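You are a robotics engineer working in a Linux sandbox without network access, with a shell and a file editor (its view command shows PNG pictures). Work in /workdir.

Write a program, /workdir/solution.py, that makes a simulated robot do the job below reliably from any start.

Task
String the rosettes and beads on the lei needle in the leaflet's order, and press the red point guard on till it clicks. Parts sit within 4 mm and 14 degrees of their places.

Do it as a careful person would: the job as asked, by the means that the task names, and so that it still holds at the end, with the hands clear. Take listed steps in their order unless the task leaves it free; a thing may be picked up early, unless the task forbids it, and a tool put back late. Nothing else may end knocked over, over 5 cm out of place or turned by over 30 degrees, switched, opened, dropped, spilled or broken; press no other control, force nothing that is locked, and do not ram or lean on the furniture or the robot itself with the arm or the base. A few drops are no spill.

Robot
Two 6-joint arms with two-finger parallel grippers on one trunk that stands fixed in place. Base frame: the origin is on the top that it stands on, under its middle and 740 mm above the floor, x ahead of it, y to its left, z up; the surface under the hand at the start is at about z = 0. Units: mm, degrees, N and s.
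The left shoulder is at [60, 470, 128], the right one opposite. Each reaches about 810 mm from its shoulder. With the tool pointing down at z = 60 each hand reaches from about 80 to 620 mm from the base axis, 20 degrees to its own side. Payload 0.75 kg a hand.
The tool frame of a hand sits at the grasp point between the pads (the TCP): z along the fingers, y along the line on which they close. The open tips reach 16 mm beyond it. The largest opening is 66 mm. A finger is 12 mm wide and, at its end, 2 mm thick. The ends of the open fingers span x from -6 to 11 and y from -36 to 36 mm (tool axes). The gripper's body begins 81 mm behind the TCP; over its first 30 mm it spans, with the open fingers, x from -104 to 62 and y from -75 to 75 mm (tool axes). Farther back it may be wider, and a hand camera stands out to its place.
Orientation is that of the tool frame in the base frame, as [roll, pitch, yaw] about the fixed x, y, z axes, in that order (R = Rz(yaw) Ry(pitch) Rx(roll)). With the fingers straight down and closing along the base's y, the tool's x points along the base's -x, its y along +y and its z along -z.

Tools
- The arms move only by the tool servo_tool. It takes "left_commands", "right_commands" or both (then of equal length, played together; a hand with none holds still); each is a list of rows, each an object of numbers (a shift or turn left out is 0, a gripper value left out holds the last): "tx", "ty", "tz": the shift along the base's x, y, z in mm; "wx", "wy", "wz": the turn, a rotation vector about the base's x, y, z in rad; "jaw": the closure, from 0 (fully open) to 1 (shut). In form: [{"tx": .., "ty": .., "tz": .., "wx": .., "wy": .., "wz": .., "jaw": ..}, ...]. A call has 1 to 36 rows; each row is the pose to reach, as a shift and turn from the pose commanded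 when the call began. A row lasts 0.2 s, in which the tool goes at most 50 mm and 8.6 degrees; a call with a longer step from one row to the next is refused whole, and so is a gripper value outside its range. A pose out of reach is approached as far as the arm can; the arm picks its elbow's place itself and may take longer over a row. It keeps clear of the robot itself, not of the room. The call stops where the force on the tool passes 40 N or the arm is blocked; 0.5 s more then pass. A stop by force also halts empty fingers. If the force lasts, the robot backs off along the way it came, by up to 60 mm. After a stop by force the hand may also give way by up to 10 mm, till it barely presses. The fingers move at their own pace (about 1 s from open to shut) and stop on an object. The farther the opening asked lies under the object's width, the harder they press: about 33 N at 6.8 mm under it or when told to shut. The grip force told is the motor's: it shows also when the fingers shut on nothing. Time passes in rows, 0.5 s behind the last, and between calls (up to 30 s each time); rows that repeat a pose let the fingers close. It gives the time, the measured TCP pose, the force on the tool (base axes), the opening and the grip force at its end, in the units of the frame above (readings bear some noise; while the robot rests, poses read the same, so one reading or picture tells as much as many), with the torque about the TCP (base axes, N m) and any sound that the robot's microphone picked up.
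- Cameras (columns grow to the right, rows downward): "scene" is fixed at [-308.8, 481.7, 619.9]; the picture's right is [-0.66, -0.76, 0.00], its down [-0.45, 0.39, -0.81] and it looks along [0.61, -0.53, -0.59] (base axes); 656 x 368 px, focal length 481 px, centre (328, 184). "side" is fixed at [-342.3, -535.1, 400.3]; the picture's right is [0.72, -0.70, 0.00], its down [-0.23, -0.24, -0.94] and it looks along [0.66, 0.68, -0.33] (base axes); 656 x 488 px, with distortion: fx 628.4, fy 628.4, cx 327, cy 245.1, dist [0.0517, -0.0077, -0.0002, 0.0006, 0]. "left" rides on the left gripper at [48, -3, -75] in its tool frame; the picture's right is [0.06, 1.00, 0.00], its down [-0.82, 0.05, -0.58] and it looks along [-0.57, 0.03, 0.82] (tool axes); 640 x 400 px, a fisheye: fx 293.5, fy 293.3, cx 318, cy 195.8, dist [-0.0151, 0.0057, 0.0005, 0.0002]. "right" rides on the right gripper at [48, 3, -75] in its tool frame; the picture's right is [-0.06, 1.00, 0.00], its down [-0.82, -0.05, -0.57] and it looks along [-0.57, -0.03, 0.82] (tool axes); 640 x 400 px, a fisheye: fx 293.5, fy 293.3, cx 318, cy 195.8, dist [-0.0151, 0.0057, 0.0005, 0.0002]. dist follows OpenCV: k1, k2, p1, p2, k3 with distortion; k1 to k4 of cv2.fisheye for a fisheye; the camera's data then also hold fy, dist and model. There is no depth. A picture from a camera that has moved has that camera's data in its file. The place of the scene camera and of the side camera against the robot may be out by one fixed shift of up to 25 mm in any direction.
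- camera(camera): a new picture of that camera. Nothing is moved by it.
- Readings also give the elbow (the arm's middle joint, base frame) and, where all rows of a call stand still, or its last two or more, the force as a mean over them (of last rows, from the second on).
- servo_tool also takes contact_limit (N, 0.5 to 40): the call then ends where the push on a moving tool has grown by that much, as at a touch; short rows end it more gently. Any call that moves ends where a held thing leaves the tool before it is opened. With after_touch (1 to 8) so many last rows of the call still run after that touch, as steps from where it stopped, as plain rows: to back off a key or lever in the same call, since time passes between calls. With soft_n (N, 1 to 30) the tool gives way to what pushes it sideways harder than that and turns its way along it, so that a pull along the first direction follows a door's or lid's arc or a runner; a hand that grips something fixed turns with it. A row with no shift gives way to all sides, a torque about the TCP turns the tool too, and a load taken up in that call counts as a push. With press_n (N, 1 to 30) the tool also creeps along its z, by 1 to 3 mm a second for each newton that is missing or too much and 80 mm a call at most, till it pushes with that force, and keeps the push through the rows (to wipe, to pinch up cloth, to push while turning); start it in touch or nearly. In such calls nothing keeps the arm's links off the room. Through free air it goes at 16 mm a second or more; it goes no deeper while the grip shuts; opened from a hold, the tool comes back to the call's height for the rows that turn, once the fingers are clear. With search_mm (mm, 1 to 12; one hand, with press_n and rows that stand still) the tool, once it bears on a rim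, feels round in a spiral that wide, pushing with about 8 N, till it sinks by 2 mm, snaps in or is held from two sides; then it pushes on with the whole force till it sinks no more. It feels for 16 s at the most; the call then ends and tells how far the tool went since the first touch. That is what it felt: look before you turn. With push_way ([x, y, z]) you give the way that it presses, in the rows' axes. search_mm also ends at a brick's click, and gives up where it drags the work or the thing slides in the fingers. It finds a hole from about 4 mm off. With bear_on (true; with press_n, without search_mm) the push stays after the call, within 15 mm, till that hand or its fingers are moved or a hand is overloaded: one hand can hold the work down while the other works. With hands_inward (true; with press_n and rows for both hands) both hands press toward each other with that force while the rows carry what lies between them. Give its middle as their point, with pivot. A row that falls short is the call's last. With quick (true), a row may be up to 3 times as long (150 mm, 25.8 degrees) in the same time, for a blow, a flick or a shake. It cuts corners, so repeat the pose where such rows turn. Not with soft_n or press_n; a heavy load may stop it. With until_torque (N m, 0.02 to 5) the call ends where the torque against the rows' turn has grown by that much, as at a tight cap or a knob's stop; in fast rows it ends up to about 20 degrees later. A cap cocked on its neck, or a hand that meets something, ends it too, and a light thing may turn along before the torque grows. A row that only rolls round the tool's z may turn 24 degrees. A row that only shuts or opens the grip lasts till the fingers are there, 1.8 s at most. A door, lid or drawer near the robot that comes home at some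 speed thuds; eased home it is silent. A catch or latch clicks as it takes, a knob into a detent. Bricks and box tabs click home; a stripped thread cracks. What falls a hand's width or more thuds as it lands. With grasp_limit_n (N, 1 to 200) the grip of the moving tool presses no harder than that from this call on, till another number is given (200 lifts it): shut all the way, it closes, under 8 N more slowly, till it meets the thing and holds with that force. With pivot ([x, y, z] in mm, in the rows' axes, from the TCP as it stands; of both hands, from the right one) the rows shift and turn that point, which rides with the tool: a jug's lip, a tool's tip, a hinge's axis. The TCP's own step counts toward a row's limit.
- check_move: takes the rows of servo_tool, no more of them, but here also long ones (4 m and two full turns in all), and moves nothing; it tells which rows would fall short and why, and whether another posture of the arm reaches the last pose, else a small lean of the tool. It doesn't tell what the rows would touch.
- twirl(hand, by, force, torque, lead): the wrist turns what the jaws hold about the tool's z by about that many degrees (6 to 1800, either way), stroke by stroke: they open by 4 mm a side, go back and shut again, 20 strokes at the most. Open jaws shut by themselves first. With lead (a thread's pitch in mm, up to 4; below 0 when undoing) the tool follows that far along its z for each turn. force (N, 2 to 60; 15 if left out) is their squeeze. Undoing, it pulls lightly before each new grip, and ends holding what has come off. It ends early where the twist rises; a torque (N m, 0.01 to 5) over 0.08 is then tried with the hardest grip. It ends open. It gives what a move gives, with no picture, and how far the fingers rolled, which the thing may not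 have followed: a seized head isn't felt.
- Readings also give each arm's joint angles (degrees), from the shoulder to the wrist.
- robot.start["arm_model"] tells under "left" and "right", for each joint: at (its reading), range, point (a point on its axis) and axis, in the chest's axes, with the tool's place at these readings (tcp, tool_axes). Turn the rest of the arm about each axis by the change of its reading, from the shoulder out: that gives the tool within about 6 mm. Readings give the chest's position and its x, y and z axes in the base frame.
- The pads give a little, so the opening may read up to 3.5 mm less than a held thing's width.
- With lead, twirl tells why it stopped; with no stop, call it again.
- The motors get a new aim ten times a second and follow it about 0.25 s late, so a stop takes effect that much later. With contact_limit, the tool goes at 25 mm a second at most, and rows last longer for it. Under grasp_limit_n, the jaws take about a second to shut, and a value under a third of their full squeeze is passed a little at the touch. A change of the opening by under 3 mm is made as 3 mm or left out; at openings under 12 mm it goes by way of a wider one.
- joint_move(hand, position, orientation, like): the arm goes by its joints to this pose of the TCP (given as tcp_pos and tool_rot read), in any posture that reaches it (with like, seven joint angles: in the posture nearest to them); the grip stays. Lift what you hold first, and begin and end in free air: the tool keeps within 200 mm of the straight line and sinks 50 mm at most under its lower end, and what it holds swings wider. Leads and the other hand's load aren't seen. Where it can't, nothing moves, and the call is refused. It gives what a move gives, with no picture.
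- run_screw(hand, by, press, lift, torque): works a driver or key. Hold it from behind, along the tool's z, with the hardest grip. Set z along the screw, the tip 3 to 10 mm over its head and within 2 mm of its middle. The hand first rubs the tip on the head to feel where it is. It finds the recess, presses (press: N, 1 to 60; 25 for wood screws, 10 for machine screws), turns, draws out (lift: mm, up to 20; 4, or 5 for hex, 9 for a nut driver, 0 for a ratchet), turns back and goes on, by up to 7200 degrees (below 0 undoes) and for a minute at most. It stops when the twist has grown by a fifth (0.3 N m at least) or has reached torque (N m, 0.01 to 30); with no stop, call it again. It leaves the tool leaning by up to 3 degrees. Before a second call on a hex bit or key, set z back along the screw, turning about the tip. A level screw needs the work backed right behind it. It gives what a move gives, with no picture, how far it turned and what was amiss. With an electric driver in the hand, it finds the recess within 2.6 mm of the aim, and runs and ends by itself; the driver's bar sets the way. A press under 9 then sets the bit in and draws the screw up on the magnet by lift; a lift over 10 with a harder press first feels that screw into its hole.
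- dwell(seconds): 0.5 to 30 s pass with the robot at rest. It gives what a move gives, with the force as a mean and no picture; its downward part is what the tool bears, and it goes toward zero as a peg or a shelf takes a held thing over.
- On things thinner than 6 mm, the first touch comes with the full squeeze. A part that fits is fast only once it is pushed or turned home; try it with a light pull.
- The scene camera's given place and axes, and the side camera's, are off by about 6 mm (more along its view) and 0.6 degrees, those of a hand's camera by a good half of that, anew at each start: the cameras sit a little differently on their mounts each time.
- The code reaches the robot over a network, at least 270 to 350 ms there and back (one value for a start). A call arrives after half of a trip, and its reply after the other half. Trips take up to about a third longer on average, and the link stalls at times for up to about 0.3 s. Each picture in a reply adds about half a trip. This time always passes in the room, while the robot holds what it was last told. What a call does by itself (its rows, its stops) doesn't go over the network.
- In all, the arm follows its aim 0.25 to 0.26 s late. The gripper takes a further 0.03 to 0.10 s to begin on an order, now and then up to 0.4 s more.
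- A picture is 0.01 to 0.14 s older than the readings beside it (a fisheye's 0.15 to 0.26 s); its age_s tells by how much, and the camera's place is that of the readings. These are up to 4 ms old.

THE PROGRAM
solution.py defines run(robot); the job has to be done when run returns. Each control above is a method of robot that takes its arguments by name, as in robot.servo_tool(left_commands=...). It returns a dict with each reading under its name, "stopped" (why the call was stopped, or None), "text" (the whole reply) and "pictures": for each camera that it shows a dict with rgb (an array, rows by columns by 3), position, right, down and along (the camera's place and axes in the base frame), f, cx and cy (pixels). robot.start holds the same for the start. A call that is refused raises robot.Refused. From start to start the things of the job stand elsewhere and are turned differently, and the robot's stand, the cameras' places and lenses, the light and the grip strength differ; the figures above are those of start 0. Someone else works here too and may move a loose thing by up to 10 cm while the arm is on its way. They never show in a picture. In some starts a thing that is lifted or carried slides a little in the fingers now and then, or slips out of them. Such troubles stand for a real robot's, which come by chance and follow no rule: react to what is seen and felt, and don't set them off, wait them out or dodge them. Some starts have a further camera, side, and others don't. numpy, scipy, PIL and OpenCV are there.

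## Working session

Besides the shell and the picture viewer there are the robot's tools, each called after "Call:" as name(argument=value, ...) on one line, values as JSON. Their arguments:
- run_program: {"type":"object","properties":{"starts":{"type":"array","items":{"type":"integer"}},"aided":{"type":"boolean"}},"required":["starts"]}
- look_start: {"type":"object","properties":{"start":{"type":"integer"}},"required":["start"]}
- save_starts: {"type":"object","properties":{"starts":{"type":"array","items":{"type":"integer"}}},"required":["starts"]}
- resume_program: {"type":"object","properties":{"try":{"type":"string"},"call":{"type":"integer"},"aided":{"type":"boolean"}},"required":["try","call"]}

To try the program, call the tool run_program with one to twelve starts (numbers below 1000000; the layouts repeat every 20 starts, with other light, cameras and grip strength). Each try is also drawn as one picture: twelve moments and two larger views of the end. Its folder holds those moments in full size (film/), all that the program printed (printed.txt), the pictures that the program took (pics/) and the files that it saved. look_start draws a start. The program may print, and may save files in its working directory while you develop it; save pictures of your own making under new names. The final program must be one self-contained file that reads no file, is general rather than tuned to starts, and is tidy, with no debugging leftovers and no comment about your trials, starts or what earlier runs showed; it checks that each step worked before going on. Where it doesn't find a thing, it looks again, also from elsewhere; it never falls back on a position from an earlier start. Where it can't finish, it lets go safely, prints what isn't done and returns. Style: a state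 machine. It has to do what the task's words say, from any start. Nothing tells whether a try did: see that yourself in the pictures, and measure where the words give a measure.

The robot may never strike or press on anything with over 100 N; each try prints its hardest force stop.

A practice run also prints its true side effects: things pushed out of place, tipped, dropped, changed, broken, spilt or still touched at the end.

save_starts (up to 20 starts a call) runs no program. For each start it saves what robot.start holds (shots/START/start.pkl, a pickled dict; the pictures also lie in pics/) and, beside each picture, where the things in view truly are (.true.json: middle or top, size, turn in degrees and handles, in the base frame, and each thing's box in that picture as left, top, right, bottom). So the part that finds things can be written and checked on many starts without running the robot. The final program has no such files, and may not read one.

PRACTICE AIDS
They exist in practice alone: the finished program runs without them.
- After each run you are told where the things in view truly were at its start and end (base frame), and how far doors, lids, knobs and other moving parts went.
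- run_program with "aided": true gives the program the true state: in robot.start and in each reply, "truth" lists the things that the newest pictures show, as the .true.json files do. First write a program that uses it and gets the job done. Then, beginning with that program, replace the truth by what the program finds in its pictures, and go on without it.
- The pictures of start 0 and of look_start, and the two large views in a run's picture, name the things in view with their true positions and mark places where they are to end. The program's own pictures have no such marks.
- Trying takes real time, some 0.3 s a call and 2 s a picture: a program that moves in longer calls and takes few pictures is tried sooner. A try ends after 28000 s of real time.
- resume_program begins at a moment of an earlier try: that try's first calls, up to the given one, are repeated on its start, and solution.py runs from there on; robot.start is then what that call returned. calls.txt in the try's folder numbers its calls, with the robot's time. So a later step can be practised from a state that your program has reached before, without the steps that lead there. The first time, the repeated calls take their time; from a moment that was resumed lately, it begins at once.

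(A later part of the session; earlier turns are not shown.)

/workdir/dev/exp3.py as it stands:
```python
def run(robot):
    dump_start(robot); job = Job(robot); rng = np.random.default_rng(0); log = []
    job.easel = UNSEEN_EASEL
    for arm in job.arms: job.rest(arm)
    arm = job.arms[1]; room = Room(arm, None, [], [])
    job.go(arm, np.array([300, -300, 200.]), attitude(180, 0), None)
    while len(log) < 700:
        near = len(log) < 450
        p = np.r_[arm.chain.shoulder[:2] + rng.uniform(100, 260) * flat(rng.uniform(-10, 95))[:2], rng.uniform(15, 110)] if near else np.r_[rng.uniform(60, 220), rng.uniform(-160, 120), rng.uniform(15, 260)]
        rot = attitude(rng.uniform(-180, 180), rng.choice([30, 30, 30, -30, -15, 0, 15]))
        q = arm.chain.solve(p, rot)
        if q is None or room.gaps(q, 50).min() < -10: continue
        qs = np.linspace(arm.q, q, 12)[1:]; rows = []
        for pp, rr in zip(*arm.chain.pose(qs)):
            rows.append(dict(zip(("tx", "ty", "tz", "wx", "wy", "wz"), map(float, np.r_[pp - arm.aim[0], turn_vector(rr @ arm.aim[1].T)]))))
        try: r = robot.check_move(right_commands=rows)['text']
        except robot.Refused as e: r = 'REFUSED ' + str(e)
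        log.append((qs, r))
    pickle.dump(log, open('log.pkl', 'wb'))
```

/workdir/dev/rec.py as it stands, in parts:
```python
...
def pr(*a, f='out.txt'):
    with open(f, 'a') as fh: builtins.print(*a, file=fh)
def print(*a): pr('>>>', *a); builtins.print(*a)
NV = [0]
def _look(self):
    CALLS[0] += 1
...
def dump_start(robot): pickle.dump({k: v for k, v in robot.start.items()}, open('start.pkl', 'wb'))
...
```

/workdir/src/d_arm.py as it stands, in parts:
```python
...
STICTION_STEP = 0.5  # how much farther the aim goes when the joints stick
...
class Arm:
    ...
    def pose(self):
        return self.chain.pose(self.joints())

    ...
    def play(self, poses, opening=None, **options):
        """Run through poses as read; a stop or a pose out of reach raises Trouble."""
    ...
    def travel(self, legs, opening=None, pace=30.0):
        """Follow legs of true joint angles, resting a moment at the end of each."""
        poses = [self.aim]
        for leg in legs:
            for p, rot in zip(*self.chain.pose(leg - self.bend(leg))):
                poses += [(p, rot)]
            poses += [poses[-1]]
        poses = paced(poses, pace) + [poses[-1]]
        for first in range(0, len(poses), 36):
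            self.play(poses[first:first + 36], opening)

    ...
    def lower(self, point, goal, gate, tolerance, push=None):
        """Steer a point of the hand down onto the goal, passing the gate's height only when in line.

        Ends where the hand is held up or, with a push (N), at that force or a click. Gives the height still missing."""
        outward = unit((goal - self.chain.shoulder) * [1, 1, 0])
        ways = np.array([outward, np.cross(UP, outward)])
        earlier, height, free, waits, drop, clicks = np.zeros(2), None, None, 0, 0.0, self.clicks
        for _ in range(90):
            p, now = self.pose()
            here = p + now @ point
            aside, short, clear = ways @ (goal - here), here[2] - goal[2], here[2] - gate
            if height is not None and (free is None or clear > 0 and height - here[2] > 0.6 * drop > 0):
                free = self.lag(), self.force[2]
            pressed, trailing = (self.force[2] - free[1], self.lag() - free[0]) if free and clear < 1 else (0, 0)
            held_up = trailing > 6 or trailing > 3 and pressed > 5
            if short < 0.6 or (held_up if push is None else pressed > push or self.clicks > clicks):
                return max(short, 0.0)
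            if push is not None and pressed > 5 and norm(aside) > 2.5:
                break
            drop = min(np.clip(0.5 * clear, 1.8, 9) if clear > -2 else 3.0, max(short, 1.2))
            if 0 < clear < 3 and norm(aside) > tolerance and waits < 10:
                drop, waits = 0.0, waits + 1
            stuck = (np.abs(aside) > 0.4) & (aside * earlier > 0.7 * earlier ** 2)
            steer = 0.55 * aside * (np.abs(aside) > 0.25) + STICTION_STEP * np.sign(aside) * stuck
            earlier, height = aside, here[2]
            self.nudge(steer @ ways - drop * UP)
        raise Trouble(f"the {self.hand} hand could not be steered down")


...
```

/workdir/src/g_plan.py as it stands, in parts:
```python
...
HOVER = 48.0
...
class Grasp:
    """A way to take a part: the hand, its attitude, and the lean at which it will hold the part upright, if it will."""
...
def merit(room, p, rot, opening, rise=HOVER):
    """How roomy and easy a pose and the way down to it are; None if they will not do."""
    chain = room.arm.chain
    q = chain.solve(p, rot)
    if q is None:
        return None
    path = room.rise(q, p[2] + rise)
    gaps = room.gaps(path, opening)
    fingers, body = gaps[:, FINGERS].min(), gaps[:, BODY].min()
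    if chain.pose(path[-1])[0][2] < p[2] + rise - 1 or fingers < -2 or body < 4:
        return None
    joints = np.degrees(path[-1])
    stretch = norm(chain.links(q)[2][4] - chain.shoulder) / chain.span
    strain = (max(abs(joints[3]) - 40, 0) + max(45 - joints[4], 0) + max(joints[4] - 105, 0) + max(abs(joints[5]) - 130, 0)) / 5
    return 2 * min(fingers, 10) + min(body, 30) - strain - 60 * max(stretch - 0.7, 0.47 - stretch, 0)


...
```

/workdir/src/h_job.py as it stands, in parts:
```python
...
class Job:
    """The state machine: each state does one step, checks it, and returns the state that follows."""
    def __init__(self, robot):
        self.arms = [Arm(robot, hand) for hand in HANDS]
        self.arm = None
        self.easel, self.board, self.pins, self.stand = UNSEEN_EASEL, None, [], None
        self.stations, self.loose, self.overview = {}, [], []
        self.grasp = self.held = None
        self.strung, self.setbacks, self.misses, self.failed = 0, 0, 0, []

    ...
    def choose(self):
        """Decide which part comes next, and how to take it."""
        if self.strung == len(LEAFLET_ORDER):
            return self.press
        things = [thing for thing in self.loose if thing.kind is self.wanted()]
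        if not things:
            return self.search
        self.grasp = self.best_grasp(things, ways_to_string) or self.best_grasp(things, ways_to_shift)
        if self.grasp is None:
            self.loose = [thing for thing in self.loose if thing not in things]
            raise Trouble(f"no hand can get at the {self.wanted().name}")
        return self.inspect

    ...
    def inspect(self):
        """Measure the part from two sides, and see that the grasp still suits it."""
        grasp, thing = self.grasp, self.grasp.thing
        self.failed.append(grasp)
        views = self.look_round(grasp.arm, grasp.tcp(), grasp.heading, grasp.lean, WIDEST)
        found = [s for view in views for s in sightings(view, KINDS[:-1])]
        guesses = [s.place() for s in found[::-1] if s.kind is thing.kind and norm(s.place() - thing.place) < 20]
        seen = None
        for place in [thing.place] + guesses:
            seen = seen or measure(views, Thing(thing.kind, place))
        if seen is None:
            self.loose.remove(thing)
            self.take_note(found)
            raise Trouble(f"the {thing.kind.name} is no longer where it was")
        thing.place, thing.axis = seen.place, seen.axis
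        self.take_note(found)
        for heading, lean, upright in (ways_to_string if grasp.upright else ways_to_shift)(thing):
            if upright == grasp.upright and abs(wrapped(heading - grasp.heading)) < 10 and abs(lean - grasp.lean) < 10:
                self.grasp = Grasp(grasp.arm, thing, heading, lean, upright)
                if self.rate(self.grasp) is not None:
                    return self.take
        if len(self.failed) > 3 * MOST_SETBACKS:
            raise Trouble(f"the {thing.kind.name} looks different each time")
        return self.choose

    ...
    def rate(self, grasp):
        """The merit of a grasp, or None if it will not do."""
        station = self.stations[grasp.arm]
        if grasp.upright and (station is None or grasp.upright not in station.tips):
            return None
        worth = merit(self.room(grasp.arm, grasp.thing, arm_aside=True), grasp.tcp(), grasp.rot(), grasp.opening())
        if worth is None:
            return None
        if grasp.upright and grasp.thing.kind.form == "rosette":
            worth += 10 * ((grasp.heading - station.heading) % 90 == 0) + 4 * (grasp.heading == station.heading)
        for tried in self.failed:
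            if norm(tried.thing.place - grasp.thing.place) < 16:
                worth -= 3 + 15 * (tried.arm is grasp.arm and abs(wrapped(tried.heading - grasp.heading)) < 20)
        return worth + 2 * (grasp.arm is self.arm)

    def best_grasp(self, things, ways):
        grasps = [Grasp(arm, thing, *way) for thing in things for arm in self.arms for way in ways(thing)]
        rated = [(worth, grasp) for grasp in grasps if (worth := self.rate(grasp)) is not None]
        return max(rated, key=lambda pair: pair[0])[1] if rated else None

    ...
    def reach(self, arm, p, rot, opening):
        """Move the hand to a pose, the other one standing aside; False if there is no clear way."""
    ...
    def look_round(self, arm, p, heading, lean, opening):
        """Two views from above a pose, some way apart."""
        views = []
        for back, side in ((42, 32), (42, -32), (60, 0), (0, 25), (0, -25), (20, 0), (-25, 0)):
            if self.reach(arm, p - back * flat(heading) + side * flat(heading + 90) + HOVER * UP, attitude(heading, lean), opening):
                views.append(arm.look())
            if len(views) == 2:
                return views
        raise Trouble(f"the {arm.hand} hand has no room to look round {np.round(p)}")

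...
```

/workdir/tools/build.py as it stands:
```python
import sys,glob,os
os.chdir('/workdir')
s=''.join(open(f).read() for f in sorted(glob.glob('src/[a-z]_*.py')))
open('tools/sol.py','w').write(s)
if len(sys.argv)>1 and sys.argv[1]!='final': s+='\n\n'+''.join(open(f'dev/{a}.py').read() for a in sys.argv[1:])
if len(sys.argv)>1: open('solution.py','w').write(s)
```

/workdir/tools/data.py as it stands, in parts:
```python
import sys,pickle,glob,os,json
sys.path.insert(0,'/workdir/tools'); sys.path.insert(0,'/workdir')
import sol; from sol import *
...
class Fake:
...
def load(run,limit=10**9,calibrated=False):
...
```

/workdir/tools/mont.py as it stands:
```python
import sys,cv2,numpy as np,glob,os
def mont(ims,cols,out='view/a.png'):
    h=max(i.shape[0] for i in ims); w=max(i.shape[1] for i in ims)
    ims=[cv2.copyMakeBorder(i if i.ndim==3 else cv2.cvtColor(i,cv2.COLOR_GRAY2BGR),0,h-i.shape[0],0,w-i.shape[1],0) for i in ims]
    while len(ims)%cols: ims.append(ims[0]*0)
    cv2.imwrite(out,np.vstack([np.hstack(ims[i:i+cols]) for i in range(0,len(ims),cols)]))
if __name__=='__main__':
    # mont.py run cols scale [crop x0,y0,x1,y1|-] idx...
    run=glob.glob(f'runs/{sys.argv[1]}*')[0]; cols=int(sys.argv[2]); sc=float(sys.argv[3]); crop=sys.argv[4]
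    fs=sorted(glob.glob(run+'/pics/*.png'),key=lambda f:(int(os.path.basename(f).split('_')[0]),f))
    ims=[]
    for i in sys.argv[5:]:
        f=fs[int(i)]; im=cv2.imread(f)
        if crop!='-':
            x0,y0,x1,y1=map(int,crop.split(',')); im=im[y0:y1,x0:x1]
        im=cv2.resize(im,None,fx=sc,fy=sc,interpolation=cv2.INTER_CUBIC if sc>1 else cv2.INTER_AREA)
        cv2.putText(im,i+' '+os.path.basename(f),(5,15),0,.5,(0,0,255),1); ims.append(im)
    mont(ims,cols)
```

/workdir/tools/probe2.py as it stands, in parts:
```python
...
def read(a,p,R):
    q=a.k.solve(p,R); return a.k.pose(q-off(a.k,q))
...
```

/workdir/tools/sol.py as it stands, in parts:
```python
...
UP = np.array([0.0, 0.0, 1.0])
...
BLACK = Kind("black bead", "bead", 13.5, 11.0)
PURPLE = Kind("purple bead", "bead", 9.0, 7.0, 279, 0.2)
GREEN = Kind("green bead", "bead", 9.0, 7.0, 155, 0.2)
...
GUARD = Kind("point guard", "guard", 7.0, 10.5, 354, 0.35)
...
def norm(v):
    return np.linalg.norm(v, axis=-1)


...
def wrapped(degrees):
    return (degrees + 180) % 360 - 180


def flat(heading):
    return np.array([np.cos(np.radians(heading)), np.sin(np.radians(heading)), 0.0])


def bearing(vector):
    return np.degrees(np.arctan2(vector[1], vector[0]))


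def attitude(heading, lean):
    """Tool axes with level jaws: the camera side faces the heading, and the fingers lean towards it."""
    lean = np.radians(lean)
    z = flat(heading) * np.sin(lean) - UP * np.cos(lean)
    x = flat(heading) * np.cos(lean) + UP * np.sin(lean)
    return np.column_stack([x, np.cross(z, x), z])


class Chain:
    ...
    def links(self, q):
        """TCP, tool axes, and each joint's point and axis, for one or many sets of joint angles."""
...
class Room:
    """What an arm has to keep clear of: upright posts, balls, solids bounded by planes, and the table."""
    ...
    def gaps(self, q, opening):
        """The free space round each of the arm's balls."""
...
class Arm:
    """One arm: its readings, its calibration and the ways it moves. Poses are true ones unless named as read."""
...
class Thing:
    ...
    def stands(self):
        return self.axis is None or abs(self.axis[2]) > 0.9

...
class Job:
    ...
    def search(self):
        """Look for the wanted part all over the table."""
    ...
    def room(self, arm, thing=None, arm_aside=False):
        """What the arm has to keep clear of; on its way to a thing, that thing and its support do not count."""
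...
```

Call:
run_program(starts=[7], aided=true)

```text
start 7: the program crashed; ended at 9 s after 2 calls; force stops 0; side effects: none; picture: runs/022_start7/film.png
truly, at the start (base frame, mm): large black bead middle [124.0, -216.0, 11.0], turned 55.0 degrees; blue rosette middle [230.0, 235.0, 21.0], turned -90.0 degrees; purple bead middle [180.0, 111.0, 16.0], turned -137.0 degrees; pink rosette middle [230.0, 75.0, 21.0], turned -90.0 degrees; green bead middle [149.0, -369.0, 9.0], turned -163.0 degrees; white rosette middle [230.0, 155.0, 21.0], turned -90.0 degrees; large black bead middle [110.0, -59.0, 11.0], turned 124.0 degrees; pink rosette middle [320.0, 155.0, 21.0], turned -90.0 degrees; purple bead middle [379.0, -160.0, 16.0], turned 103.0 degrees; white rosette middle [320.0, 235.0, 21.0], turned -90.0 degrees; green bead middle [373.0, 38.0, 16.0], turned 145.0 degrees; blue rosette middle [320.0, 75.0, 21.0], turned -90.0 degrees; point guard middle [334.0, -214.0, 16.0], turned 140.0 degrees; lei leaflet middle [556.0, 25.0, 133.0], turned -95.0 degrees; needle stand middle [260.0, -50.0, 103.0], turned -90.0 degrees; lei needle board middle [295.0, -50.0, 12.0], turned -90.0 degrees
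truly, at the end (base frame, mm): large black bead middle [124.0, -216.0, 11.0], turned 55.0 degrees; blue rosette middle [230.0, 235.0, 21.0], turned -90.0 degrees; purple bead middle [180.0, 111.0, 16.0], turned -137.0 degrees; pink rosette middle [230.0, 75.0, 21.0], turned -90.0 degrees; green bead middle [149.0, -369.0, 9.0], turned -163.0 degrees; white rosette middle [230.0, 155.0, 21.0], turned -90.0 degrees; large black bead middle [110.0, -59.0, 11.0], turned 124.0 degrees; pink rosette middle [320.0, 155.0, 21.0], turned -90.0 degrees; purple bead middle [379.0, -160.0, 16.0], turned 103.0 degrees; white rosette middle [320.0, 235.0, 21.0], turned -90.0 degrees; green bead middle [373.0, 38.0, 16.0], turned 145.0 degrees; blue rosette middle [320.0, 75.0, 21.0], turned -90.0 degrees; point guard middle [334.0, -214.0, 16.0], turned 140.0 degrees; teal t-shirt middle [515.0, -606.0, 28.0], its own corners (two of the hem, then the upper outer ends) [[452.0, -588.0, 2.0], [481.0, -675.0, 2.0], [511.0, -702.0, 1.0], [471.0, -524.0, 1.0]], the middle of its top edge [615.0, -627.0, 2.0], 20% lying open; folded teal t-shirt middle [140.0, -775.0, 31.0], turned -89.0 degrees
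Traceback (most recent call last):
  File "solution.py", line 1557, in run
    job.go(arm, np.array([300, -300, 200.]), attitude(180, 0), None)
    ~~~~~~^^^^^^^^^^^^^^^^^^^^^^^^^^^^^^^^^^^^^^^^^^^^^^^^^^^^^^^^^^
  File "solution.py", line 1337, in go
    raise Trouble(f"the {arm.hand} hand has no clear way to {np.round(p)}")
<run_path>.Trouble: the right hand has no clear way to [ 300. -300.  200.]
```

```bash
cd /workdir && sed -i '/job.go(arm, np.array/d' dev/exp3.py && sed -i 's/qs = np.linspace(arm.q, q, 12)\[1:\]; rows = \[\]/up = room.rise(q, 300)[::-1]; qs = np.vstack([np.linspace(arm.q, up[0], 8)[1:], up[1:]]); rows = []/' dev/exp3.py && python3 tools/build.py rec exp3
```

```text
(no output)
```

Call:
run_program(starts=[7], aided=true)

```text
start 7: the program ran to its end; ended at 239 s after 702 calls; force stops 0; side effects: none; picture: runs/023_start7/film.png
truly, at the start (base frame, mm): large black bead middle [124.0, -216.0, 11.0], turned 55.0 degrees; blue rosette middle [230.0, 235.0, 21.0], turned -90.0 degrees; purple bead middle [180.0, 111.0, 16.0], turned -137.0 degrees; pink rosette middle [230.0, 75.0, 21.0], turned -90.0 degrees; green bead middle [149.0, -369.0, 9.0], turned -163.0 degrees; white rosette middle [230.0, 155.0, 21.0], turned -90.0 degrees; large black bead middle [110.0, -59.0, 11.0], turned 124.0 degrees; pink rosette middle [320.0, 155.0, 21.0], turned -90.0 degrees; purple bead middle [379.0, -160.0, 16.0], turned 103.0 degrees; white rosette middle [320.0, 235.0, 21.0], turned -90.0 degrees; green bead middle [373.0, 38.0, 16.0], turned 145.0 degrees; blue rosette middle [320.0, 75.0, 21.0], turned -90.0 degrees; point guard middle [334.0, -214.0, 16.0], turned 140.0 degrees; lei leaflet middle [556.0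, 25.0, 133.0], turned -95.0 degrees; needle stand middle [260.0, -50.0, 103.0], turned -90.0 degrees; lei needle board middle [295.0, -50.0, 12.0], turned -90.0 degrees
truly, at the end (base frame, mm): large black bead middle [124.0, -216.0, 11.0], turned 55.0 degrees; blue rosette middle [230.0, 235.0, 21.0], turned -90.0 degrees; purple bead middle [180.0, 111.0, 16.0], turned -137.0 degrees; pink rosette middle [230.0, 75.0, 21.0], turned -90.0 degrees; green bead middle [149.0, -369.0, 9.0], turned -163.0 degrees; white rosette middle [230.0, 155.0, 21.0], turned -90.0 degrees; large black bead middle [110.0, -59.0, 11.0], turned 124.0 degrees; pink rosette middle [320.0, 155.0, 21.0], turned -90.0 degrees; purple bead middle [379.0, -160.0, 16.0], turned 103.0 degrees; white rosette middle [320.0, 235.0, 21.0], turned -90.0 degrees; green bead middle [373.0, 38.0, 16.0], turned 145.0 degrees; blue rosette middle [320.0, 75.0, 21.0], turned -90.0 degrees; point guard middle [334.0, -214.0, 16.0], turned 140.0 degrees; teal t-shirt middle [515.0, -606.0, 28.0], its own corners (two of the hem, then the upper outer ends) [[452.0, -588.0, 2.0], [481.0, -675.0, 2.0], [511.0, -702.0, 1.0], [471.0, -524.0, 1.0]], the middle of its top edge [615.0, -627.0, 2.0], 20% lying open; folded teal t-shirt middle [140.0, -775.0, 31.0], turned -89.0 degrees
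```

```bash
cd /workdir && cat > /tmp/t8.py <<'E'
import sys,re,collections; sys.path.insert(0,'/workdir/tools')
from data import *
robot=Fake(pickle.load(open('/workdir/runs/023_start7/start.pkl','rb'))); a=Arm(robot,'right'); room=Room(a,None,[],[])
log=pickle.load(open('/workdir/runs/023_start7/log.pkl','rb'))
if len(sys.argv)>1:
    print(collections.Counter(re.sub(r'[-\d.]+','#',r)[:150] for q,r in log).most_common(8))
    print([r for q,r in log if 'short' in r][0][:900])
E
python3 /tmp/t8.py 1
```

```text
[('every row is in reach', 537), ("right hand would fall short: row # (row #: the arm would meet the robot's body; short by # mm and # degrees; no clear posture reaches the last pose fr", 24), ("right hand would fall short: row #, #, # (row #: the arm would meet the robot's body; short by # mm and # degrees; no clear posture reaches the last p", 18), ("right hand would fall short: row #, # (row #: the arm would meet the robot's body; short by # mm and # degrees; no clear posture reaches the last pose", 18), ("right hand would fall short: row #, #, #, # (row #: the arm would meet the robot's body; short by # mm and # degrees; no clear posture reaches the las", 11), ("right hand would fall short: row #, #, #, #, # (row #: the arm would meet the robot's body; short by # mm and # degrees; no clear posture reaches the ", 11), ('right hand would fall short: row #, #, #, #, #, #, #, #, #, #, #, #, #, #, #, # (row #: joint # at its end (# is at the shoulder); short by # mm and #', 6), ('right hand would fall short: row #, #, #, #, #, #, #, #, #, #, #, #, #, #, #, #, #, #, # (row #: joint # at its end (# is at the shoulder); short by #', 6)]
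right hand would fall short: row 7, 8, 9, 10, 11, 12, 13, 14, 15, 16, 17, 18, 19, 20, 21, 22 (row 7: joint 6 at its end (1 is at the shoulder); short by 6.0 mm and 42.0 degrees; another posture of the arm reaches the last pose)
```

```bash
cd /workdir && cat >> /tmp/t8.py <<'E'
Q=[];Y=[]
for qs,r in log:
    if 'joint' in r and 'meet' not in r or 'REFUSED' in r: continue
    bad=set(map(int,re.search(r'short: row ([\d, ]+)',r).group(1).replace(',',' ').split())) if 'short' in r else set()
    if bad and 'meet' not in r: print(r[:200]); continue
    first=min(bad) if bad else 99
    for i,q in enumerate(qs):
        if i>=6 and i+1<=first: Q.append(q); Y.append(i+1==first)
Q=np.array(Q);Y=np.array(Y); print(len(Y),Y.sum())
G=room.gaps(Q,50); P,R,pts,_=a.chain.links(Q)
near=norm(P[:,:2]-a.chain.shoulder[:2])<270
print('bad near base',(Y&near).sum(),'trunk',(Y&~near).sum())
g=G.min(1)
for lo,hi in ((-10,0),(0,5),(5,10),(10,15),(15,20),(20,30),(30,40),(40,60),(60,200)):
    m=(g>=lo)&(g<hi); print(lo,hi,'near',(m&near).sum(),(m&near&Y).sum(),'trunk',(m&~near).sum(),(m&~near&Y).sum())
for i in np.nonzero(Y&(g>12))[0][:40]: print(P[i].round(0),np.degrees(Q[i]).round(0),round(g[i]),G[i].argmin(),'h',round(bearing(R[i][:,0])),'l',round(np.degrees(np.arcsin(R[i][2,0]))))
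E
python3 /tmp/t8.py
```

```text
right hand would fall short: row 6, 7, 8, 9, 10, 11, 12, 13, 14, 15, 16, 17, 18, 19, 20, 21, 22, 23 (row 6: the arm is stretched; short by 82.0 mm and 249.0 degrees; another posture of the arm reaches
right hand would fall short: row 7, 8, 9, 10, 11, 12, 13, 14, 15, 16, 17, 18, 19, 20, 21, 22 (row 7: the arm is stretched; short by 100.0 mm and 301.0 degrees; another posture of the arm reaches the l
right hand would fall short: row 6, 7, 8, 9, 10, 11, 12 (row 6: the arm is stretched; short by 88.0 mm and 259.0 degrees; another posture of the arm reaches the last pose)
right hand would fall short: row 6, 7, 8, 9, 10, 11, 12 (row 6: the arm is stretched; short by 93.0 mm and 251.0 degrees; another posture of the arm reaches the last pose)
8971 88
bad near base 88 trunk 0
-10 0 near 36 12 trunk 8 0
0 5 near 46 7 trunk 9 0
5 10 near 75 14 trunk 10 0
10 15 near 82 12 trunk 17 0
15 20 near 105 8 trunk 27 0
20 30 near 286 20 trunk 64 0
30 40 near 304 13 trunk 84 0
40 60 near 810 2 trunk 221 0
60 200 near 5133 0 trunk 1596 0
[ 110. -359.   94.] [ 86. -20. 143. -12.  85. -21.] 23 5 h -68 l 30
[ 151. -412.   78.] [ 33. -17. 144.  -0.  83.  -0.] 21 16 h -147 l 30
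[ 158. -366.   86.] [ 29. -30. 148.  13.  72.  49.] 17 10 h 155 l 15
[  82. -362.   95.] [100. -22. 145. -12.  86. -20.] 12 5 h -56 l 30
[ 180. -475.   80.] [-15. -31. 149.   8.  75.  29.] 16 4 h 133 l 15
[ 137. -372.   81.] [ 51. -14. 141.   1.  83.   1.] 37 16 h -131 l 30
[ 170. -358.   37.] [ 58. -17. 149. -12.  59. 145.] 16 0 h 100 l -15
[ 202. -434.   81.] [ 37. -16. 142. -16.  79. 153.] 40 0 h 70 l -30
[ 196. -458.   86.] [ 19. -29. 147. -10.  74. 143.] 24 4 h 61 l -15
[  83. -352.   83.] [ 84. -16. 142.  -3.  84.  -4.] 33 16 h -91 l 30
[ 172. -413.   76.] [  4. -18. 145.  14.  79.  23.] 26 0 h 155 l 30
[ 191. -426.   65.] [ 18. -36. 154.   0.  62.  40.] 15 10 h 159 l 0
[ 164. -454.   88.] [  7. -19. 144.   1.  86.   1.] 23 16 h -174 l 30
[ 176. -380.   93.] [ 67. -21. 144. -21.  80. 143.] 30 4 h 111 l -30
[ 163. -437.   80.] [ 16. -17. 144.   1.  83.   1.] 21 16 h -165 l 30
[ 167. -368.   77.] [ 61. -13. 140. -13.  80. -21.] 37 5 h -92 l 30
[  99. -359.   91.] [ 75. -30. 147.  -3.  79.  -9.] 14 16 h -95 l 15
[  94. -352.   82.] [ 51. -19. 145.  14.  81.  23.] 23 0 h -158 l 30
[ 255. -451.   20.] [ 36. -11. 154. -41.  49. 128.] 33 10 h 119 l -30
[ 158. -387.   85.] [ 71. -22. 147. -19.  80. -33.] 15 9 h -69 l 30
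[  95. -353.   86.] [ 95. -20. 144. -13.  83. -22.] 23 5 h -58 l 30
[  54. -332.   81.] [ 75. -14. 141.  12.  81.  19.] 40 0 h -129 l 30
[ 174. -479.   80.] [ 12. -18. 145.  -9.  82. -15.] 20 5 h -150 l 30
[ 154. -396.   89.] [ 54. -18. 143. -10.  84. 164.] 25 0 h 74 l -30
[  49. -330.   78.] [ 73. -15. 143.  15.  79.  25.] 36 0 h -139 l 30
[ 164. -411.   93.] [ 41. -18. 142.  -7.  86. 169.] 28 0 h 55 l -30
[  56. -358.   84.] [106. -18. 144.  -8.  84. -12.] 20 5 h -59 l 30
[  83. -334.   88.] [ 96. -15. 140. -11.  83. -18.] 42 5 h -62 l 30
[ 178. -382.   86.] [  20.  -29.  147.   13.   71. -131.] 22 13 h -34 l -15
[ 195. -436.   75.] [ 26. -12. 140.  -8.  81. -13.] 34 5 h -137 l 30
[ 164. -388.   82.] [ 49. -28. 147.  -8.  74. 153.] 21 14 h 79 l -15
[  76. -316.   67.] [115. -19. 148. -25.  71. 139.] 22 10 h 169 l -30
[ 174. -473.   85.] [ -0. -17. 142.  -1.  84.  -1.] 28 16 h -179 l 30
[  94. -362.   84.] [ 51. -20. 146.  12.  83.  19.] 15 0 h -152 l 30
[ 206. -425.   68.] [ 29. -22. 146.  -9.  68. -32.] 31 5 h -115 l 15
[ 199. -371.   18.] [ 36. -19. 154.  -0.  45. -43.] 29 8 h -102 l 0
[ 176. -378.   81.] [ 54. -28. 147. -12.  71. -45.] 24 13 h -76 l 15
[ 229. -497.   50.] [-27. -25. 152.  19.  55.  77.] 17 10 h 66 l 15
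[ 171. -435.   82.] [ -5. -20. 146.  13.  82.  21.] 17 0 h 149 l 30
[ 205. -474.   74.] [-11. -23. 146.   7.  71.  23.] 35 0 h 143 l 15
```

```bash
cd /workdir && cat >> /tmp/t8.py <<'E'
best=[]
S=a.chain.shoulder
def segd(X,A,B):
    t=np.clip(np.sum((X-A)*(B-A),-1)/np.sum((B-A)**2,-1),0,1); return norm(X-A-t[:,None]*(B-A))
for s in range(-220,21,10):
  for sx in (-40,-20,0,20,40):
    X=P+R[:,:,2]*s+R[:,:,0]*sx
    for h in (60,80,100,128,160,200,'upper'):
        d=segd(X,np.tile(np.r_[S[:2],0],(len(X),1)),np.tile(np.r_[S[:2],h],(len(X),1))) if h!='upper' else segd(X,pts[:,1],pts[:,2])
        t=d[Y].max(); best.append(((d[~Y]<t).sum(),s,sx,h,round(t,1),round(d[~Y].min(),1)))
print(*sorted(best,key=lambda b:b[0])[:8],sep='\n')
q3=np.degrees(Q[:,2]); print('q3',q3[Y].min(),(q3[~Y]>q3[Y].min()).sum())
E
python3 /tmp/t8.py | tail -9
```

```text
(np.int64(316), -70, 0, 60, np.float64(191.2), np.float64(156.8))
(np.int64(340), -80, 0, 60, np.float64(198.4), np.float64(159.6))
(np.int64(341), -60, 0, 60, np.float64(186.7), np.float64(148.9))
(np.int64(358), -90, 0, 60, np.float64(205.8), np.float64(163.0))
(np.int64(396), -100, 0, 60, np.float64(213.5), np.float64(166.9))
(np.int64(401), -70, 0, 80, np.float64(185.1), np.float64(143.9))
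(np.int64(401), -60, 20, 60, np.float64(187.4), np.float64(135.2))
(np.int64(402), -80, 0, 80, np.float64(190.5), np.float64(151.4))
q3 140.14123124196684 1036
```

```bash
cd /workdir && python3 - <<'E'
def sub(f, a, b):
    s=open(f).read(); assert s.count(a)>=1, (f,a); open(f,'w').write(s.replace(a,b,1))
d='src/d_arm.py'
sub(d,'''        for first in range(0, len(poses), 36):
            self.play(poses[first:first + 36], opening)''','''        for first in range(0, len(poses), 25):
            self.play(poses[first:first + 25], opening)''')
sub(d,"        earlier, height, free, waits, drop, clicks = np.zeros(2), None, None, 0, 0.0, self.clicks\n",
"        earlier, wound, height, free, waits, drop, clicks = np.zeros(2), np.zeros(2), None, None, 0, 0.0, self.clicks\n")
sub(d,'''            drop = min(np.clip(0.5 * clear, 1.8, 9) if clear > -2 else 3.0, max(short, 1.2))
            if 0 < clear < 3 and norm(aside) > tolerance and waits < 10:
''','''            drop = min(np.clip(0.4 * clear, 1.8, 9) if clear > -2 else 3.0, max(short, 1.2))
            if 0 < clear < 9 and norm(aside) > tolerance + 0.15 * clear and waits < 12:
''')
sub(d,'''            steer = 0.55 * aside * (np.abs(aside) > 0.25) + STICTION_STEP * np.sign(aside) * stuck
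            earlier, height = aside, here[2]
''','''            freed = ~stuck & (aside * np.sign(wound) < 0.6)
            steer = 0.5 * aside * (np.abs(aside) > 0.25) + STICTION_STEP * np.sign(aside) * stuck - np.clip(0.35 * wound, -1.4, 1.4) * freed
            earlier, wound, height = aside, (wound + steer * stuck) * ~freed, here[2]
''')
g='src/g_plan.py'
sub(g,'''    if chain.pose(path[-1])[0][2] < p[2] + rise - 1 or fingers < -2 or body < 4:
''','''    tips, rots = chain.pose(path)
    from_base = norm(tips - 70 * rots[..., 2] - np.r_[chain.shoulder[:2], 60]).min()
    if tips[-1, 2] < p[2] + rise - 1 or fingers < -2 or body < 4 or from_base < 157:
''')
sub(g,"- strain - 60 * max(stretch - 0.7, 0.47 - stretch, 0)","- strain - 60 * max(stretch - 0.7, 0) - max(200 - from_base, 0) / 2")
h='src/h_job.py'
sub(h,'''            self.loose = [thing for thing in self.loose if thing not in things]
''','''            self.loose, self.tried = [thing for thing in self.loose if thing not in things], []
''')
sub(h,"abs(wrapped(heading - grasp.heading)) < 10 and abs(lean - grasp.lean) < 10:\n                self.grasp = Grasp(grasp.arm, thing, heading, lean, upright)\n                if self.rate(self.grasp) is not None:\n                    return self.take\n",
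"abs(wrapped(heading - grasp.heading)) < (8 if thing.stands() else 25) and abs(lean - grasp.lean) < 15:\n                self.grasp = Grasp(grasp.arm, thing, heading, lean, upright)\n                if self.rate(self.grasp) is not None:\n                    return self.take\n")
sub(h,'''        for tried in self.failed:
            if norm(tried.thing.place - grasp.thing.place) < 16:
                worth -= 3 + 15 * (tried.arm is grasp.arm and abs(wrapped(tried.heading - grasp.heading)) < 20)
        return worth + 2 * (grasp.arm is self.arm)
''','''        return worth + 2 * (grasp.arm is self.arm)
''')
sub(h,'''        grasps = [Grasp(arm, thing, *way) for thing in things for arm in self.arms for way in ways(thing)]
        rated = [(worth, grasp) for grasp in grasps if (worth := self.rate(grasp)) is not None]
''','''        """The best grasp of any of these things; those tried before count for less, and none is tried a fourth time."""
        rated = []
        for grasp in (Grasp(arm, thing, *way) for thing in things for arm in self.arms for way in ways(thing)):
            here = [tried for tried in self.tried if norm(tried.thing.place - grasp.thing.place) < 16]
            alike = sum(tried.arm is grasp.arm and abs(wrapped(tried.heading - grasp.heading)) < 20
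                        and abs(tried.lean - grasp.lean) < 15 for tried in here)
            if alike < 3 and (worth := self.rate(grasp)) is not None:
                rated.append((worth - 3 * len(here) - 15 * alike, grasp))
''')
s=open(h).read().replace("self.failed","self.tried"); open(h,'w').write(s)
sub(h,'''        views = []
        for back, side in ((42, 32), (42, -32), (60, 0), (0, 25), (0, -25), (20, 0), (-25, 0)):
            if self.reach(arm, p - back * flat(heading) + side * flat(heading + 90) + HOVER * UP, attitude(heading, lean), opening):
''','''        views, rot = [], attitude(heading, lean)
        for offset in ((12, 32, 63), (12, -32, 63), (24, 0, 72), (-20, 25, 52), (-20, -25, 52), (-6, 0, 56), (-30, 0, 80)):
            if self.reach(arm, p - rot @ offset, rot, opening):
''')
sub(h,'''"""Two views from above a pose, some way apart."""''','''"""Two views, some way apart, from behind a pose."""''')
sub('dev/rec.py',"def print(*a): pr('>>>', *a); builtins.print(*a)","def print(*a):\n    pr('>>>', *a)\n    if 'Not done' in a[0] or 'has clicked' in a[0]: builtins.print(*a)")
E
cat > dev/part.py <<'E'
def run(robot):
    global LEAFLET_ORDER
    dump_start(robot); t = time.time()
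    import json, glob
    T = {(x['name'], tuple(x['centre'])): x for x in robot.start['truth']}.values()
    K = {'large black bead': BLACK, 'purple bead': PURPLE, 'green bead': GREEN}
    lying = [x for x in T if x['name'] in K and 20 < x['tilt'] < 160]
    standing = [np.array(x['centre']) for x in T if x['name'] in K and not 20 < x['tilt'] < 160]
    LEAFLET_ORDER = tuple(K[x['name']] for x in lying) + (GUARD,); pr([k.name for k in LEAFLET_ORDER])
    best = Job.best_grasp
    Job.best_grasp = lambda self, things, ways: best(self, [t for t in things if all(norm(t.place - s) > 15 for s in standing)] or things, ways)
    Job(robot).run(); pr('real time %.0f cpu %.0f' % (time.time() - t, time.process_time()))
E
python3 tools/build.py rec part
```

```text
(no output)
```

Call:
run_program(starts=[0,7,8,12,16,18], aided=true)

```text
start 0: the program ran to its end; ended at 349 s after 202 calls; force stops 0; side effects: none; picture: runs/024_start0/film.png
truly, at the start (base frame, mm): large black bead middle [265.0, -276.0, 20.0], turned 78.0 degrees; blue rosette middle [180.0, 335.0, 21.0], turned -90.0 degrees; purple bead middle [137.0, -42.0, 16.0], turned 47.0 degrees; pink rosette middle [180.0, 175.0, 21.0], turned -90.0 degrees; green bead middle [181.0, -295.0, 7.0], turned 61.0 degrees; white rosette middle [180.0, 255.0, 21.0], turned -90.0 degrees; large black bead middle [312.0, -226.0, 20.0], turned -68.0 degrees; pink rosette middle [270.0, 255.0, 21.0], turned -90.0 degrees; purple bead middle [386.0, 50.0, 7.0], turned 171.0 degrees; white rosette middle [270.0, 335.0, 21.0], turned -90.0 degrees; green bead middle [313.0, 82.0, 16.0], turned -11.0 degrees; blue rosette middle [270.0, 175.0, 21.0], turned -90.0 degrees; point guard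 middle [319.0, 134.0, 16.0], turned 54.0 degrees; lei needle board middle [245.0, 50.0, 12.0], turned -90.0 degrees; needle stand middle [210.0, 50.0, 103.0], turned -90.0 degrees; lei leaflet middle [532.0, 117.0, 133.0], turned -90.0 degrees
truly, at the end (base frame, mm): large black bead middle [265.0, -276.0, 20.0], turned 78.0 degrees; blue rosette middle [180.0, 335.0, 21.0], turned -90.0 degrees; purple bead middle [137.0, -42.0, 16.0], turned 47.0 degrees; pink rosette middle [180.0, 175.0, 21.0], turned -90.0 degrees; green bead middle [181.0, -295.0, 7.0], turned 61.0 degrees; white rosette middle [180.0, 255.0, 21.0], turned -90.0 degrees; large black bead middle [312.0, -226.0, 20.0], turned -68.0 degrees; pink rosette middle [270.0, 255.0, 21.0], turned -90.0 degrees; purple bead middle [386.0, 50.0, 7.0], turned 171.0 degrees; white rosette middle [270.0, 335.0, 21.0], turned -90.0 degrees; green bead middle [313.0, 82.0, 16.0], turned -12.0 degrees; blue rosette middle [270.0, 175.0, 21.0], turned -90.0 degrees; point guard middle [210.0, 50.0, 198.0], turned 134.0 degrees; teal t-shirt middle [465.0, -506.0, 28.0], its own corners (two of the hem, then the upper outer ends) [[402.0, -488.0, 2.0], [431.0, -575.0, 2.0], [461.0, -602.0, 1.0], [421.0, -424.0, 1.0]], the middle of its top edge [565.0, -527.0, 2.0], 20% lying open; folded teal t-shirt middle [90.0, -675.0, 31.0], turned -89.0 degrees; folded teal t-shirt middle [100.0, -671.0, 10.0], turned -91.0 degrees
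The lei is strung and the point guard has clicked on.

start 7: the program ran to its end; ended at 1430 s after 785 calls; force stops 0; side effects: none; picture: runs/024_start7/film.png
truly, at the start (base frame, mm): large black bead middle [124.0, -216.0, 11.0], turned 55.0 degrees; blue rosette middle [230.0, 235.0, 21.0], turned -90.0 degrees; purple bead middle [180.0, 111.0, 16.0], turned -137.0 degrees; pink rosette middle [230.0, 75.0, 21.0], turned -90.0 degrees; green bead middle [149.0, -369.0, 9.0], turned -163.0 degrees; white rosette middle [230.0, 155.0, 21.0], turned -90.0 degrees; large black bead middle [110.0, -59.0, 11.0], turned 124.0 degrees; pink rosette middle [320.0, 155.0, 21.0], turned -90.0 degrees; purple bead middle [379.0, -160.0, 16.0], turned 103.0 degrees; white rosette middle [320.0, 235.0, 21.0], turned -90.0 degrees; green bead middle [373.0, 38.0, 16.0], turned 145.0 degrees; blue rosette middle [320.0, 75.0, 21.0], turned -90.0 degrees; point guard middle [334.0, -214.0, 16.0], turned 140.0 degrees; lei leaflet middle [556.0, 25.0, 133.0], turned -95.0 degrees; needle stand middle [260.0, -50.0, 103.0], turned -90.0 degrees; lei needle board middle [295.0, -50.0, 12.0], turned -90.0 degrees
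truly, at the end (base frame, mm): large black bead middle [124.0, -216.0, 11.0], turned 55.0 degrees; blue rosette middle [230.0, 235.0, 21.0], turned -90.0 degrees; purple bead middle [180.0, 111.0, 16.0], turned -137.0 degrees; pink rosette middle [230.0, 75.0, 21.0], turned -90.0 degrees; green bead middle [149.0, -369.0, 9.0], turned -163.0 degrees; white rosette middle [230.0, 155.0, 21.0], turned -90.0 degrees; large black bead middle [110.0, -59.0, 11.0], turned 124.0 degrees; pink rosette middle [320.0, 155.0, 21.0], turned -90.0 degrees; purple bead middle [379.0, -160.0, 16.0], turned 103.0 degrees; white rosette middle [320.0, 235.0, 21.0], turned -90.0 degrees; green bead middle [261.0, -50.0, 42.0], turned 141.0 degrees; blue rosette middle [320.0, 75.0, 21.0], turned -90.0 degrees; point guard middle [261.0, -114.0, 16.0], turned 61.0 degrees; teal t-shirt middle [515.0, -606.0, 28.0], its own corners (two of the hem, then the upper outer ends) [[452.0, -588.0, 2.0], [481.0, -675.0, 2.0], [511.0, -702.0, 1.0], [471.0, -524.0, 1.0]], the middle of its top edge [615.0, -627.0, 2.0], 20% lying open; folded teal t-shirt middle [140.0, -775.0, 31.0], turned -89.0 degrees; folded teal t-shirt middle [150.0, -771.0, 10.0], turned -91.0 degrees
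Not done: stringing point guard; pressing the point guard home.

start 8: the program ran to its end; ended at 445 s after 276 calls; force stops 0; side effects: none; picture: runs/024_start8/film.png
truly, at the start (base frame, mm): large black bead middle [204.0, -164.0, 20.0], turned -95.0 degrees; blue rosette middle [230.0, 235.0, 21.0], turned -90.0 degrees; purple bead middle [154.0, -65.0, 9.0], turned 91.0 degrees; pink rosette middle [230.0, 75.0, 21.0], turned -90.0 degrees; green bead middle [265.0, -295.0, 16.0], turned -77.0 degrees; white rosette middle [230.0, 155.0, 21.0], turned -90.0 degrees; large black bead middle [146.0, -159.0, 11.0], turned -13.0 degrees; pink rosette middle [320.0, 155.0, 21.0], turned -90.0 degrees; purple bead middle [353.0, -110.0, 16.0], turned -26.0 degrees; white rosette middle [320.0, 235.0, 21.0], turned -90.0 degrees; green bead middle [378.0, 23.0, 16.0], turned 128.0 degrees; blue rosette middle [320.0, 75.0, 21.0], turned -90.0 degrees; point guard middle [328.0, -250.0, 16.0], turned -88.0 degrees; needle stand middle [260.0, -50.0, 103.0], turned -90.0 degrees; lei needle board middle [295.0, -50.0, 12.0], turned -90.0 degrees; lei leaflet middle [573.0, 6.0, 133.0], turned -90.0 degrees
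truly, at the end (base frame, mm): large black bead middle [204.0, -164.0, 20.0], turned -96.0 degrees; blue rosette middle [230.0, 235.0, 21.0], turned -90.0 degrees; purple bead middle [259.0, -50.0, 42.0], turned 30.0 degrees; pink rosette middle [230.0, 75.0, 21.0], turned -90.0 degrees; green bead middle [265.0, -295.0, 16.0], turned -77.0 degrees; white rosette middle [230.0, 155.0, 21.0], turned -90.0 degrees; large black bead middle [146.0, -159.0, 11.0], turned -13.0 degrees; pink rosette middle [320.0, 155.0, 21.0], turned -90.0 degrees; purple bead middle [353.0, -110.0, 16.0], turned -26.0 degrees; white rosette middle [320.0, 235.0, 21.0], turned -90.0 degrees; green bead middle [378.0, 23.0, 16.0], turned 128.0 degrees; blue rosette middle [320.0, 75.0, 21.0], turned -90.0 degrees; point guard middle [260.0, -50.0, 198.0], turned -66.0 degrees; teal t-shirt middle [515.0, -606.0, 28.0], its own corners (two of the hem, then the upper outer ends) [[452.0, -588.0, 2.0], [481.0, -675.0, 2.0], [511.0, -702.0, 1.0], [471.0, -524.0, 1.0]], the middle of its top edge [615.0, -627.0, 2.0], 20% lying open; folded teal t-shirt middle [140.0, -775.0, 31.0], turned -89.0 degrees
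The lei is strung and the point guard has clicked on.

start 12: the program ran to its end; ended at 1305 s after 760 calls; force stops 0; side effects: none; picture: runs/024_start12/film.png
truly, at the start (base frame, mm): large black bead middle [176.0, 63.0, 20.0], turned 162.0 degrees; blue rosette middle [230.0, 335.0, 21.0], turned -90.0 degrees; purple bead middle [151.0, -59.0, 7.0], turned -46.0 degrees; pink rosette middle [230.0, 175.0, 21.0], turned -90.0 degrees; green bead middle [145.0, -268.0, 9.0], turned -102.0 degrees; white rosette middle [230.0, 255.0, 21.0], turned -90.0 degrees; large black bead middle [151.0, -7.0, 11.0], turned 65.0 degrees; pink rosette middle [320.0, 255.0, 21.0], turned -90.0 degrees; purple bead middle [396.0, 71.0, 16.0], turned 136.0 degrees; white rosette middle [320.0, 335.0, 21.0], turned -90.0 degrees; green bead middle [376.0, 222.0, 16.0], turned -49.0 degrees; blue rosette middle [320.0, 175.0, 21.0], turned -90.0 degrees; point guard middle [418.0, -168.0, 16.0], turned -6.0 degrees; needle stand middle [260.0, 50.0, 103.0], turned -90.0 degrees; lei needle board middle [295.0, 50.0, 12.0], turned -90.0 degrees; lei leaflet middle [561.0, 138.0, 133.0], turned -95.0 degrees
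truly, at the end (base frame, mm): large black bead middle [176.0, 63.0, 20.0], turned 162.0 degrees; blue rosette middle [230.0, 335.0, 21.0], turned -90.0 degrees; purple bead middle [151.0, -59.0, 7.0], turned -46.0 degrees; pink rosette middle [230.0, 175.0, 21.0], turned -90.0 degrees; green bead middle [260.0, 50.0, 42.0], turned -148.0 degrees; white rosette middle [230.0, 255.0, 21.0], turned -90.0 degrees; large black bead middle [151.0, -7.0, 11.0], turned 65.0 degrees; pink rosette middle [320.0, 255.0, 21.0], turned -90.0 degrees; purple bead middle [396.0, 71.0, 16.0], turned 136.0 degrees; white rosette middle [320.0, 335.0, 21.0], turned -90.0 degrees; green bead middle [376.0, 222.0, 16.0], turned -49.0 degrees; blue rosette middle [320.0, 175.0, 21.0], turned -90.0 degrees; point guard middle [260.0, 50.0, 198.0], turned 46.0 degrees; teal t-shirt middle [515.0, -506.0, 28.0], its own corners (two of the hem, then the upper outer ends) [[452.0, -488.0, 2.0], [481.0, -575.0, 2.0], [511.0, -602.0, 1.0], [471.0, -424.0, 1.0]], the middle of its top edge [615.0, -527.0, 2.0], 20% lying open; folded teal t-shirt middle [140.0, -675.0, 31.0], turned -89.0 degrees; folded teal t-shirt middle [150.0, -671.0, 10.0], turned -91.0 degrees
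The lei is strung and the point guard has clicked on.

start 16: the program ran to its end; ended at 501 s after 275 calls; force stops 0; side effects: none; picture: runs/024_start16/film.png
truly, at the start (base frame, mm): large black bead middle [228.0, -161.0, 20.0], turned 131.0 degrees; blue rosette middle [180.0, 335.0, 21.0], turned -90.0 degrees; purple bead middle [227.0, -40.0, 16.0], turned -72.0 degrees; pink rosette middle [180.0, 175.0, 21.0], turned -90.0 degrees; green bead middle [-3.0, -270.0, 7.0], turned -154.0 degrees; white rosette middle [180.0, 255.0, 21.0], turned -90.0 degrees; large black bead middle [277.0, -212.0, 20.0], turned 46.0 degrees; pink rosette middle [270.0, 255.0, 21.0], turned -90.0 degrees; purple bead middle [358.0, -60.0, 16.0], turned 37.0 degrees; white rosette middle [270.0, 335.0, 21.0], turned -90.0 degrees; green bead middle [330.0, 104.0, 16.0], turned -166.0 degrees; blue rosette middle [270.0, 175.0, 21.0], turned -90.0 degrees; point guard middle [401.0, 155.0, 7.0], turned -4.0 degrees; lei leaflet middle [513.0, 13.0, 133.0], turned -91.0 degrees; lei needle board middle [245.0, 50.0, 12.0], turned -90.0 degrees; needle stand middle [210.0, 50.0, 103.0], turned -90.0 degrees
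truly, at the end (base frame, mm): large black bead middle [228.0, -161.0, 20.0], turned 131.0 degrees; blue rosette middle [180.0, 335.0, 21.0], turned -90.0 degrees; purple bead middle [227.0, -40.0, 16.0], turned -72.0 degrees; pink rosette middle [180.0, 175.0, 21.0], turned -90.0 degrees; green bead middle [-3.0, -270.0, 7.0], turned -154.0 degrees; white rosette middle [180.0, 255.0, 21.0], turned -90.0 degrees; large black bead middle [277.0, -212.0, 20.0], turned 46.0 degrees; pink rosette middle [270.0, 255.0, 21.0], turned -90.0 degrees; purple bead middle [358.0, -60.0, 16.0], turned 37.0 degrees; white rosette middle [270.0, 335.0, 21.0], turned -90.0 degrees; green bead middle [330.0, 104.0, 16.0], turned -166.0 degrees; blue rosette middle [269.0, 175.0, 21.0], turned -87.0 degrees; point guard middle [210.0, 50.0, 198.0], turned 118.0 degrees; teal t-shirt middle [465.0, -506.0, 28.0], its own corners (two of the hem, then the upper outer ends) [[402.0, -488.0, 2.0], [431.0, -575.0, 2.0], [461.0, -602.0, 1.0], [421.0, -424.0, 1.0]], the middle of its top edge [565.0, -527.0, 2.0], 20% lying open; folded teal t-shirt middle [90.0, -675.0, 31.0], turned -89.0 degrees; folded teal t-shirt middle [100.0, -671.0, 10.0], turned -91.0 degrees
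The lei is strung and the point guard has clicked on.

start 18: the program ran to its end; ended at 1200 s after 641 calls; force stops 0; side effects: none; picture: runs/024_start18/film.png
truly, at the start (base frame, mm): large black bead middle [66.0, 47.0, 11.0], turned 76.0 degrees; blue rosette middle [180.0, 285.0, 21.0], turned -90.0 degrees; purple bead middle [335.0, -300.0, 16.0], turned 160.0 degrees; pink rosette middle [180.0, 125.0, 21.0], turned -90.0 degrees; green bead middle [98.0, -246.0, 9.0], turned 96.0 degrees; white rosette middle [180.0, 205.0, 21.0], turned -90.0 degrees; large black bead middle [280.0, -307.0, 20.0], turned 39.0 degrees; pink rosette middle [270.0, 205.0, 21.0], turned -90.0 degrees; purple bead middle [345.0, -124.0, 16.0], turned -144.0 degrees; white rosette middle [270.0, 285.0, 21.0], turned -90.0 degrees; green bead middle [337.0, 23.0, 16.0], turned -49.0 degrees; blue rosette middle [270.0, 125.0, 21.0], turned -90.0 degrees; point guard middle [271.0, -129.0, 16.0], turned 149.0 degrees; lei leaflet middle [496.0, -28.0, 133.0], turned -88.0 degrees; needle stand middle [210.0, 0.0, 103.0], turned -90.0 degrees; lei needle board middle [245.0, 0.0, 12.0], turned -90.0 degrees
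truly, at the end (base frame, mm): large black bead middle [66.0, 47.0, 11.0], turned 76.0 degrees; blue rosette middle [180.0, 285.0, 21.0], turned -90.0 degrees; purple bead middle [335.0, -300.0, 16.0], turned 160.0 degrees; pink rosette middle [180.0, 125.0, 21.0], turned -90.0 degrees; green bead middle [210.0, 0.0, 42.0], turned -24.0 degrees; white rosette middle [180.0, 205.0, 21.0], turned -90.0 degrees; large black bead middle [280.0, -307.0, 20.0], turned 39.0 degrees; pink rosette middle [270.0, 205.0, 21.0], turned -90.0 degrees; purple bead middle [345.0, -124.0, 16.0], turned -144.0 degrees; white rosette middle [270.0, 285.0, 21.0], turned -90.0 degrees; green bead middle [337.0, 23.0, 16.0], turned -49.0 degrees; blue rosette middle [270.0, 125.0, 21.0], turned -90.0 degrees; point guard middle [281.0, -142.0, 16.0], turned -120.0 degrees; teal t-shirt middle [465.0, -556.0, 28.0], its own corners (two of the hem, then the upper outer ends) [[402.0, -538.0, 2.0], [431.0, -625.0, 2.0], [461.0, -652.0, 1.0], [421.0, -474.0, 1.0]], the middle of its top edge [565.0, -577.0, 2.0], 20% lying open; folded teal t-shirt middle [90.0, -725.0, 31.0], turned -89.0 degrees; folded teal t-shirt middle [100.0, -721.0, 10.0], turned -91.0 degrees
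Not done: stringing point guard; pressing the point guard home.
```

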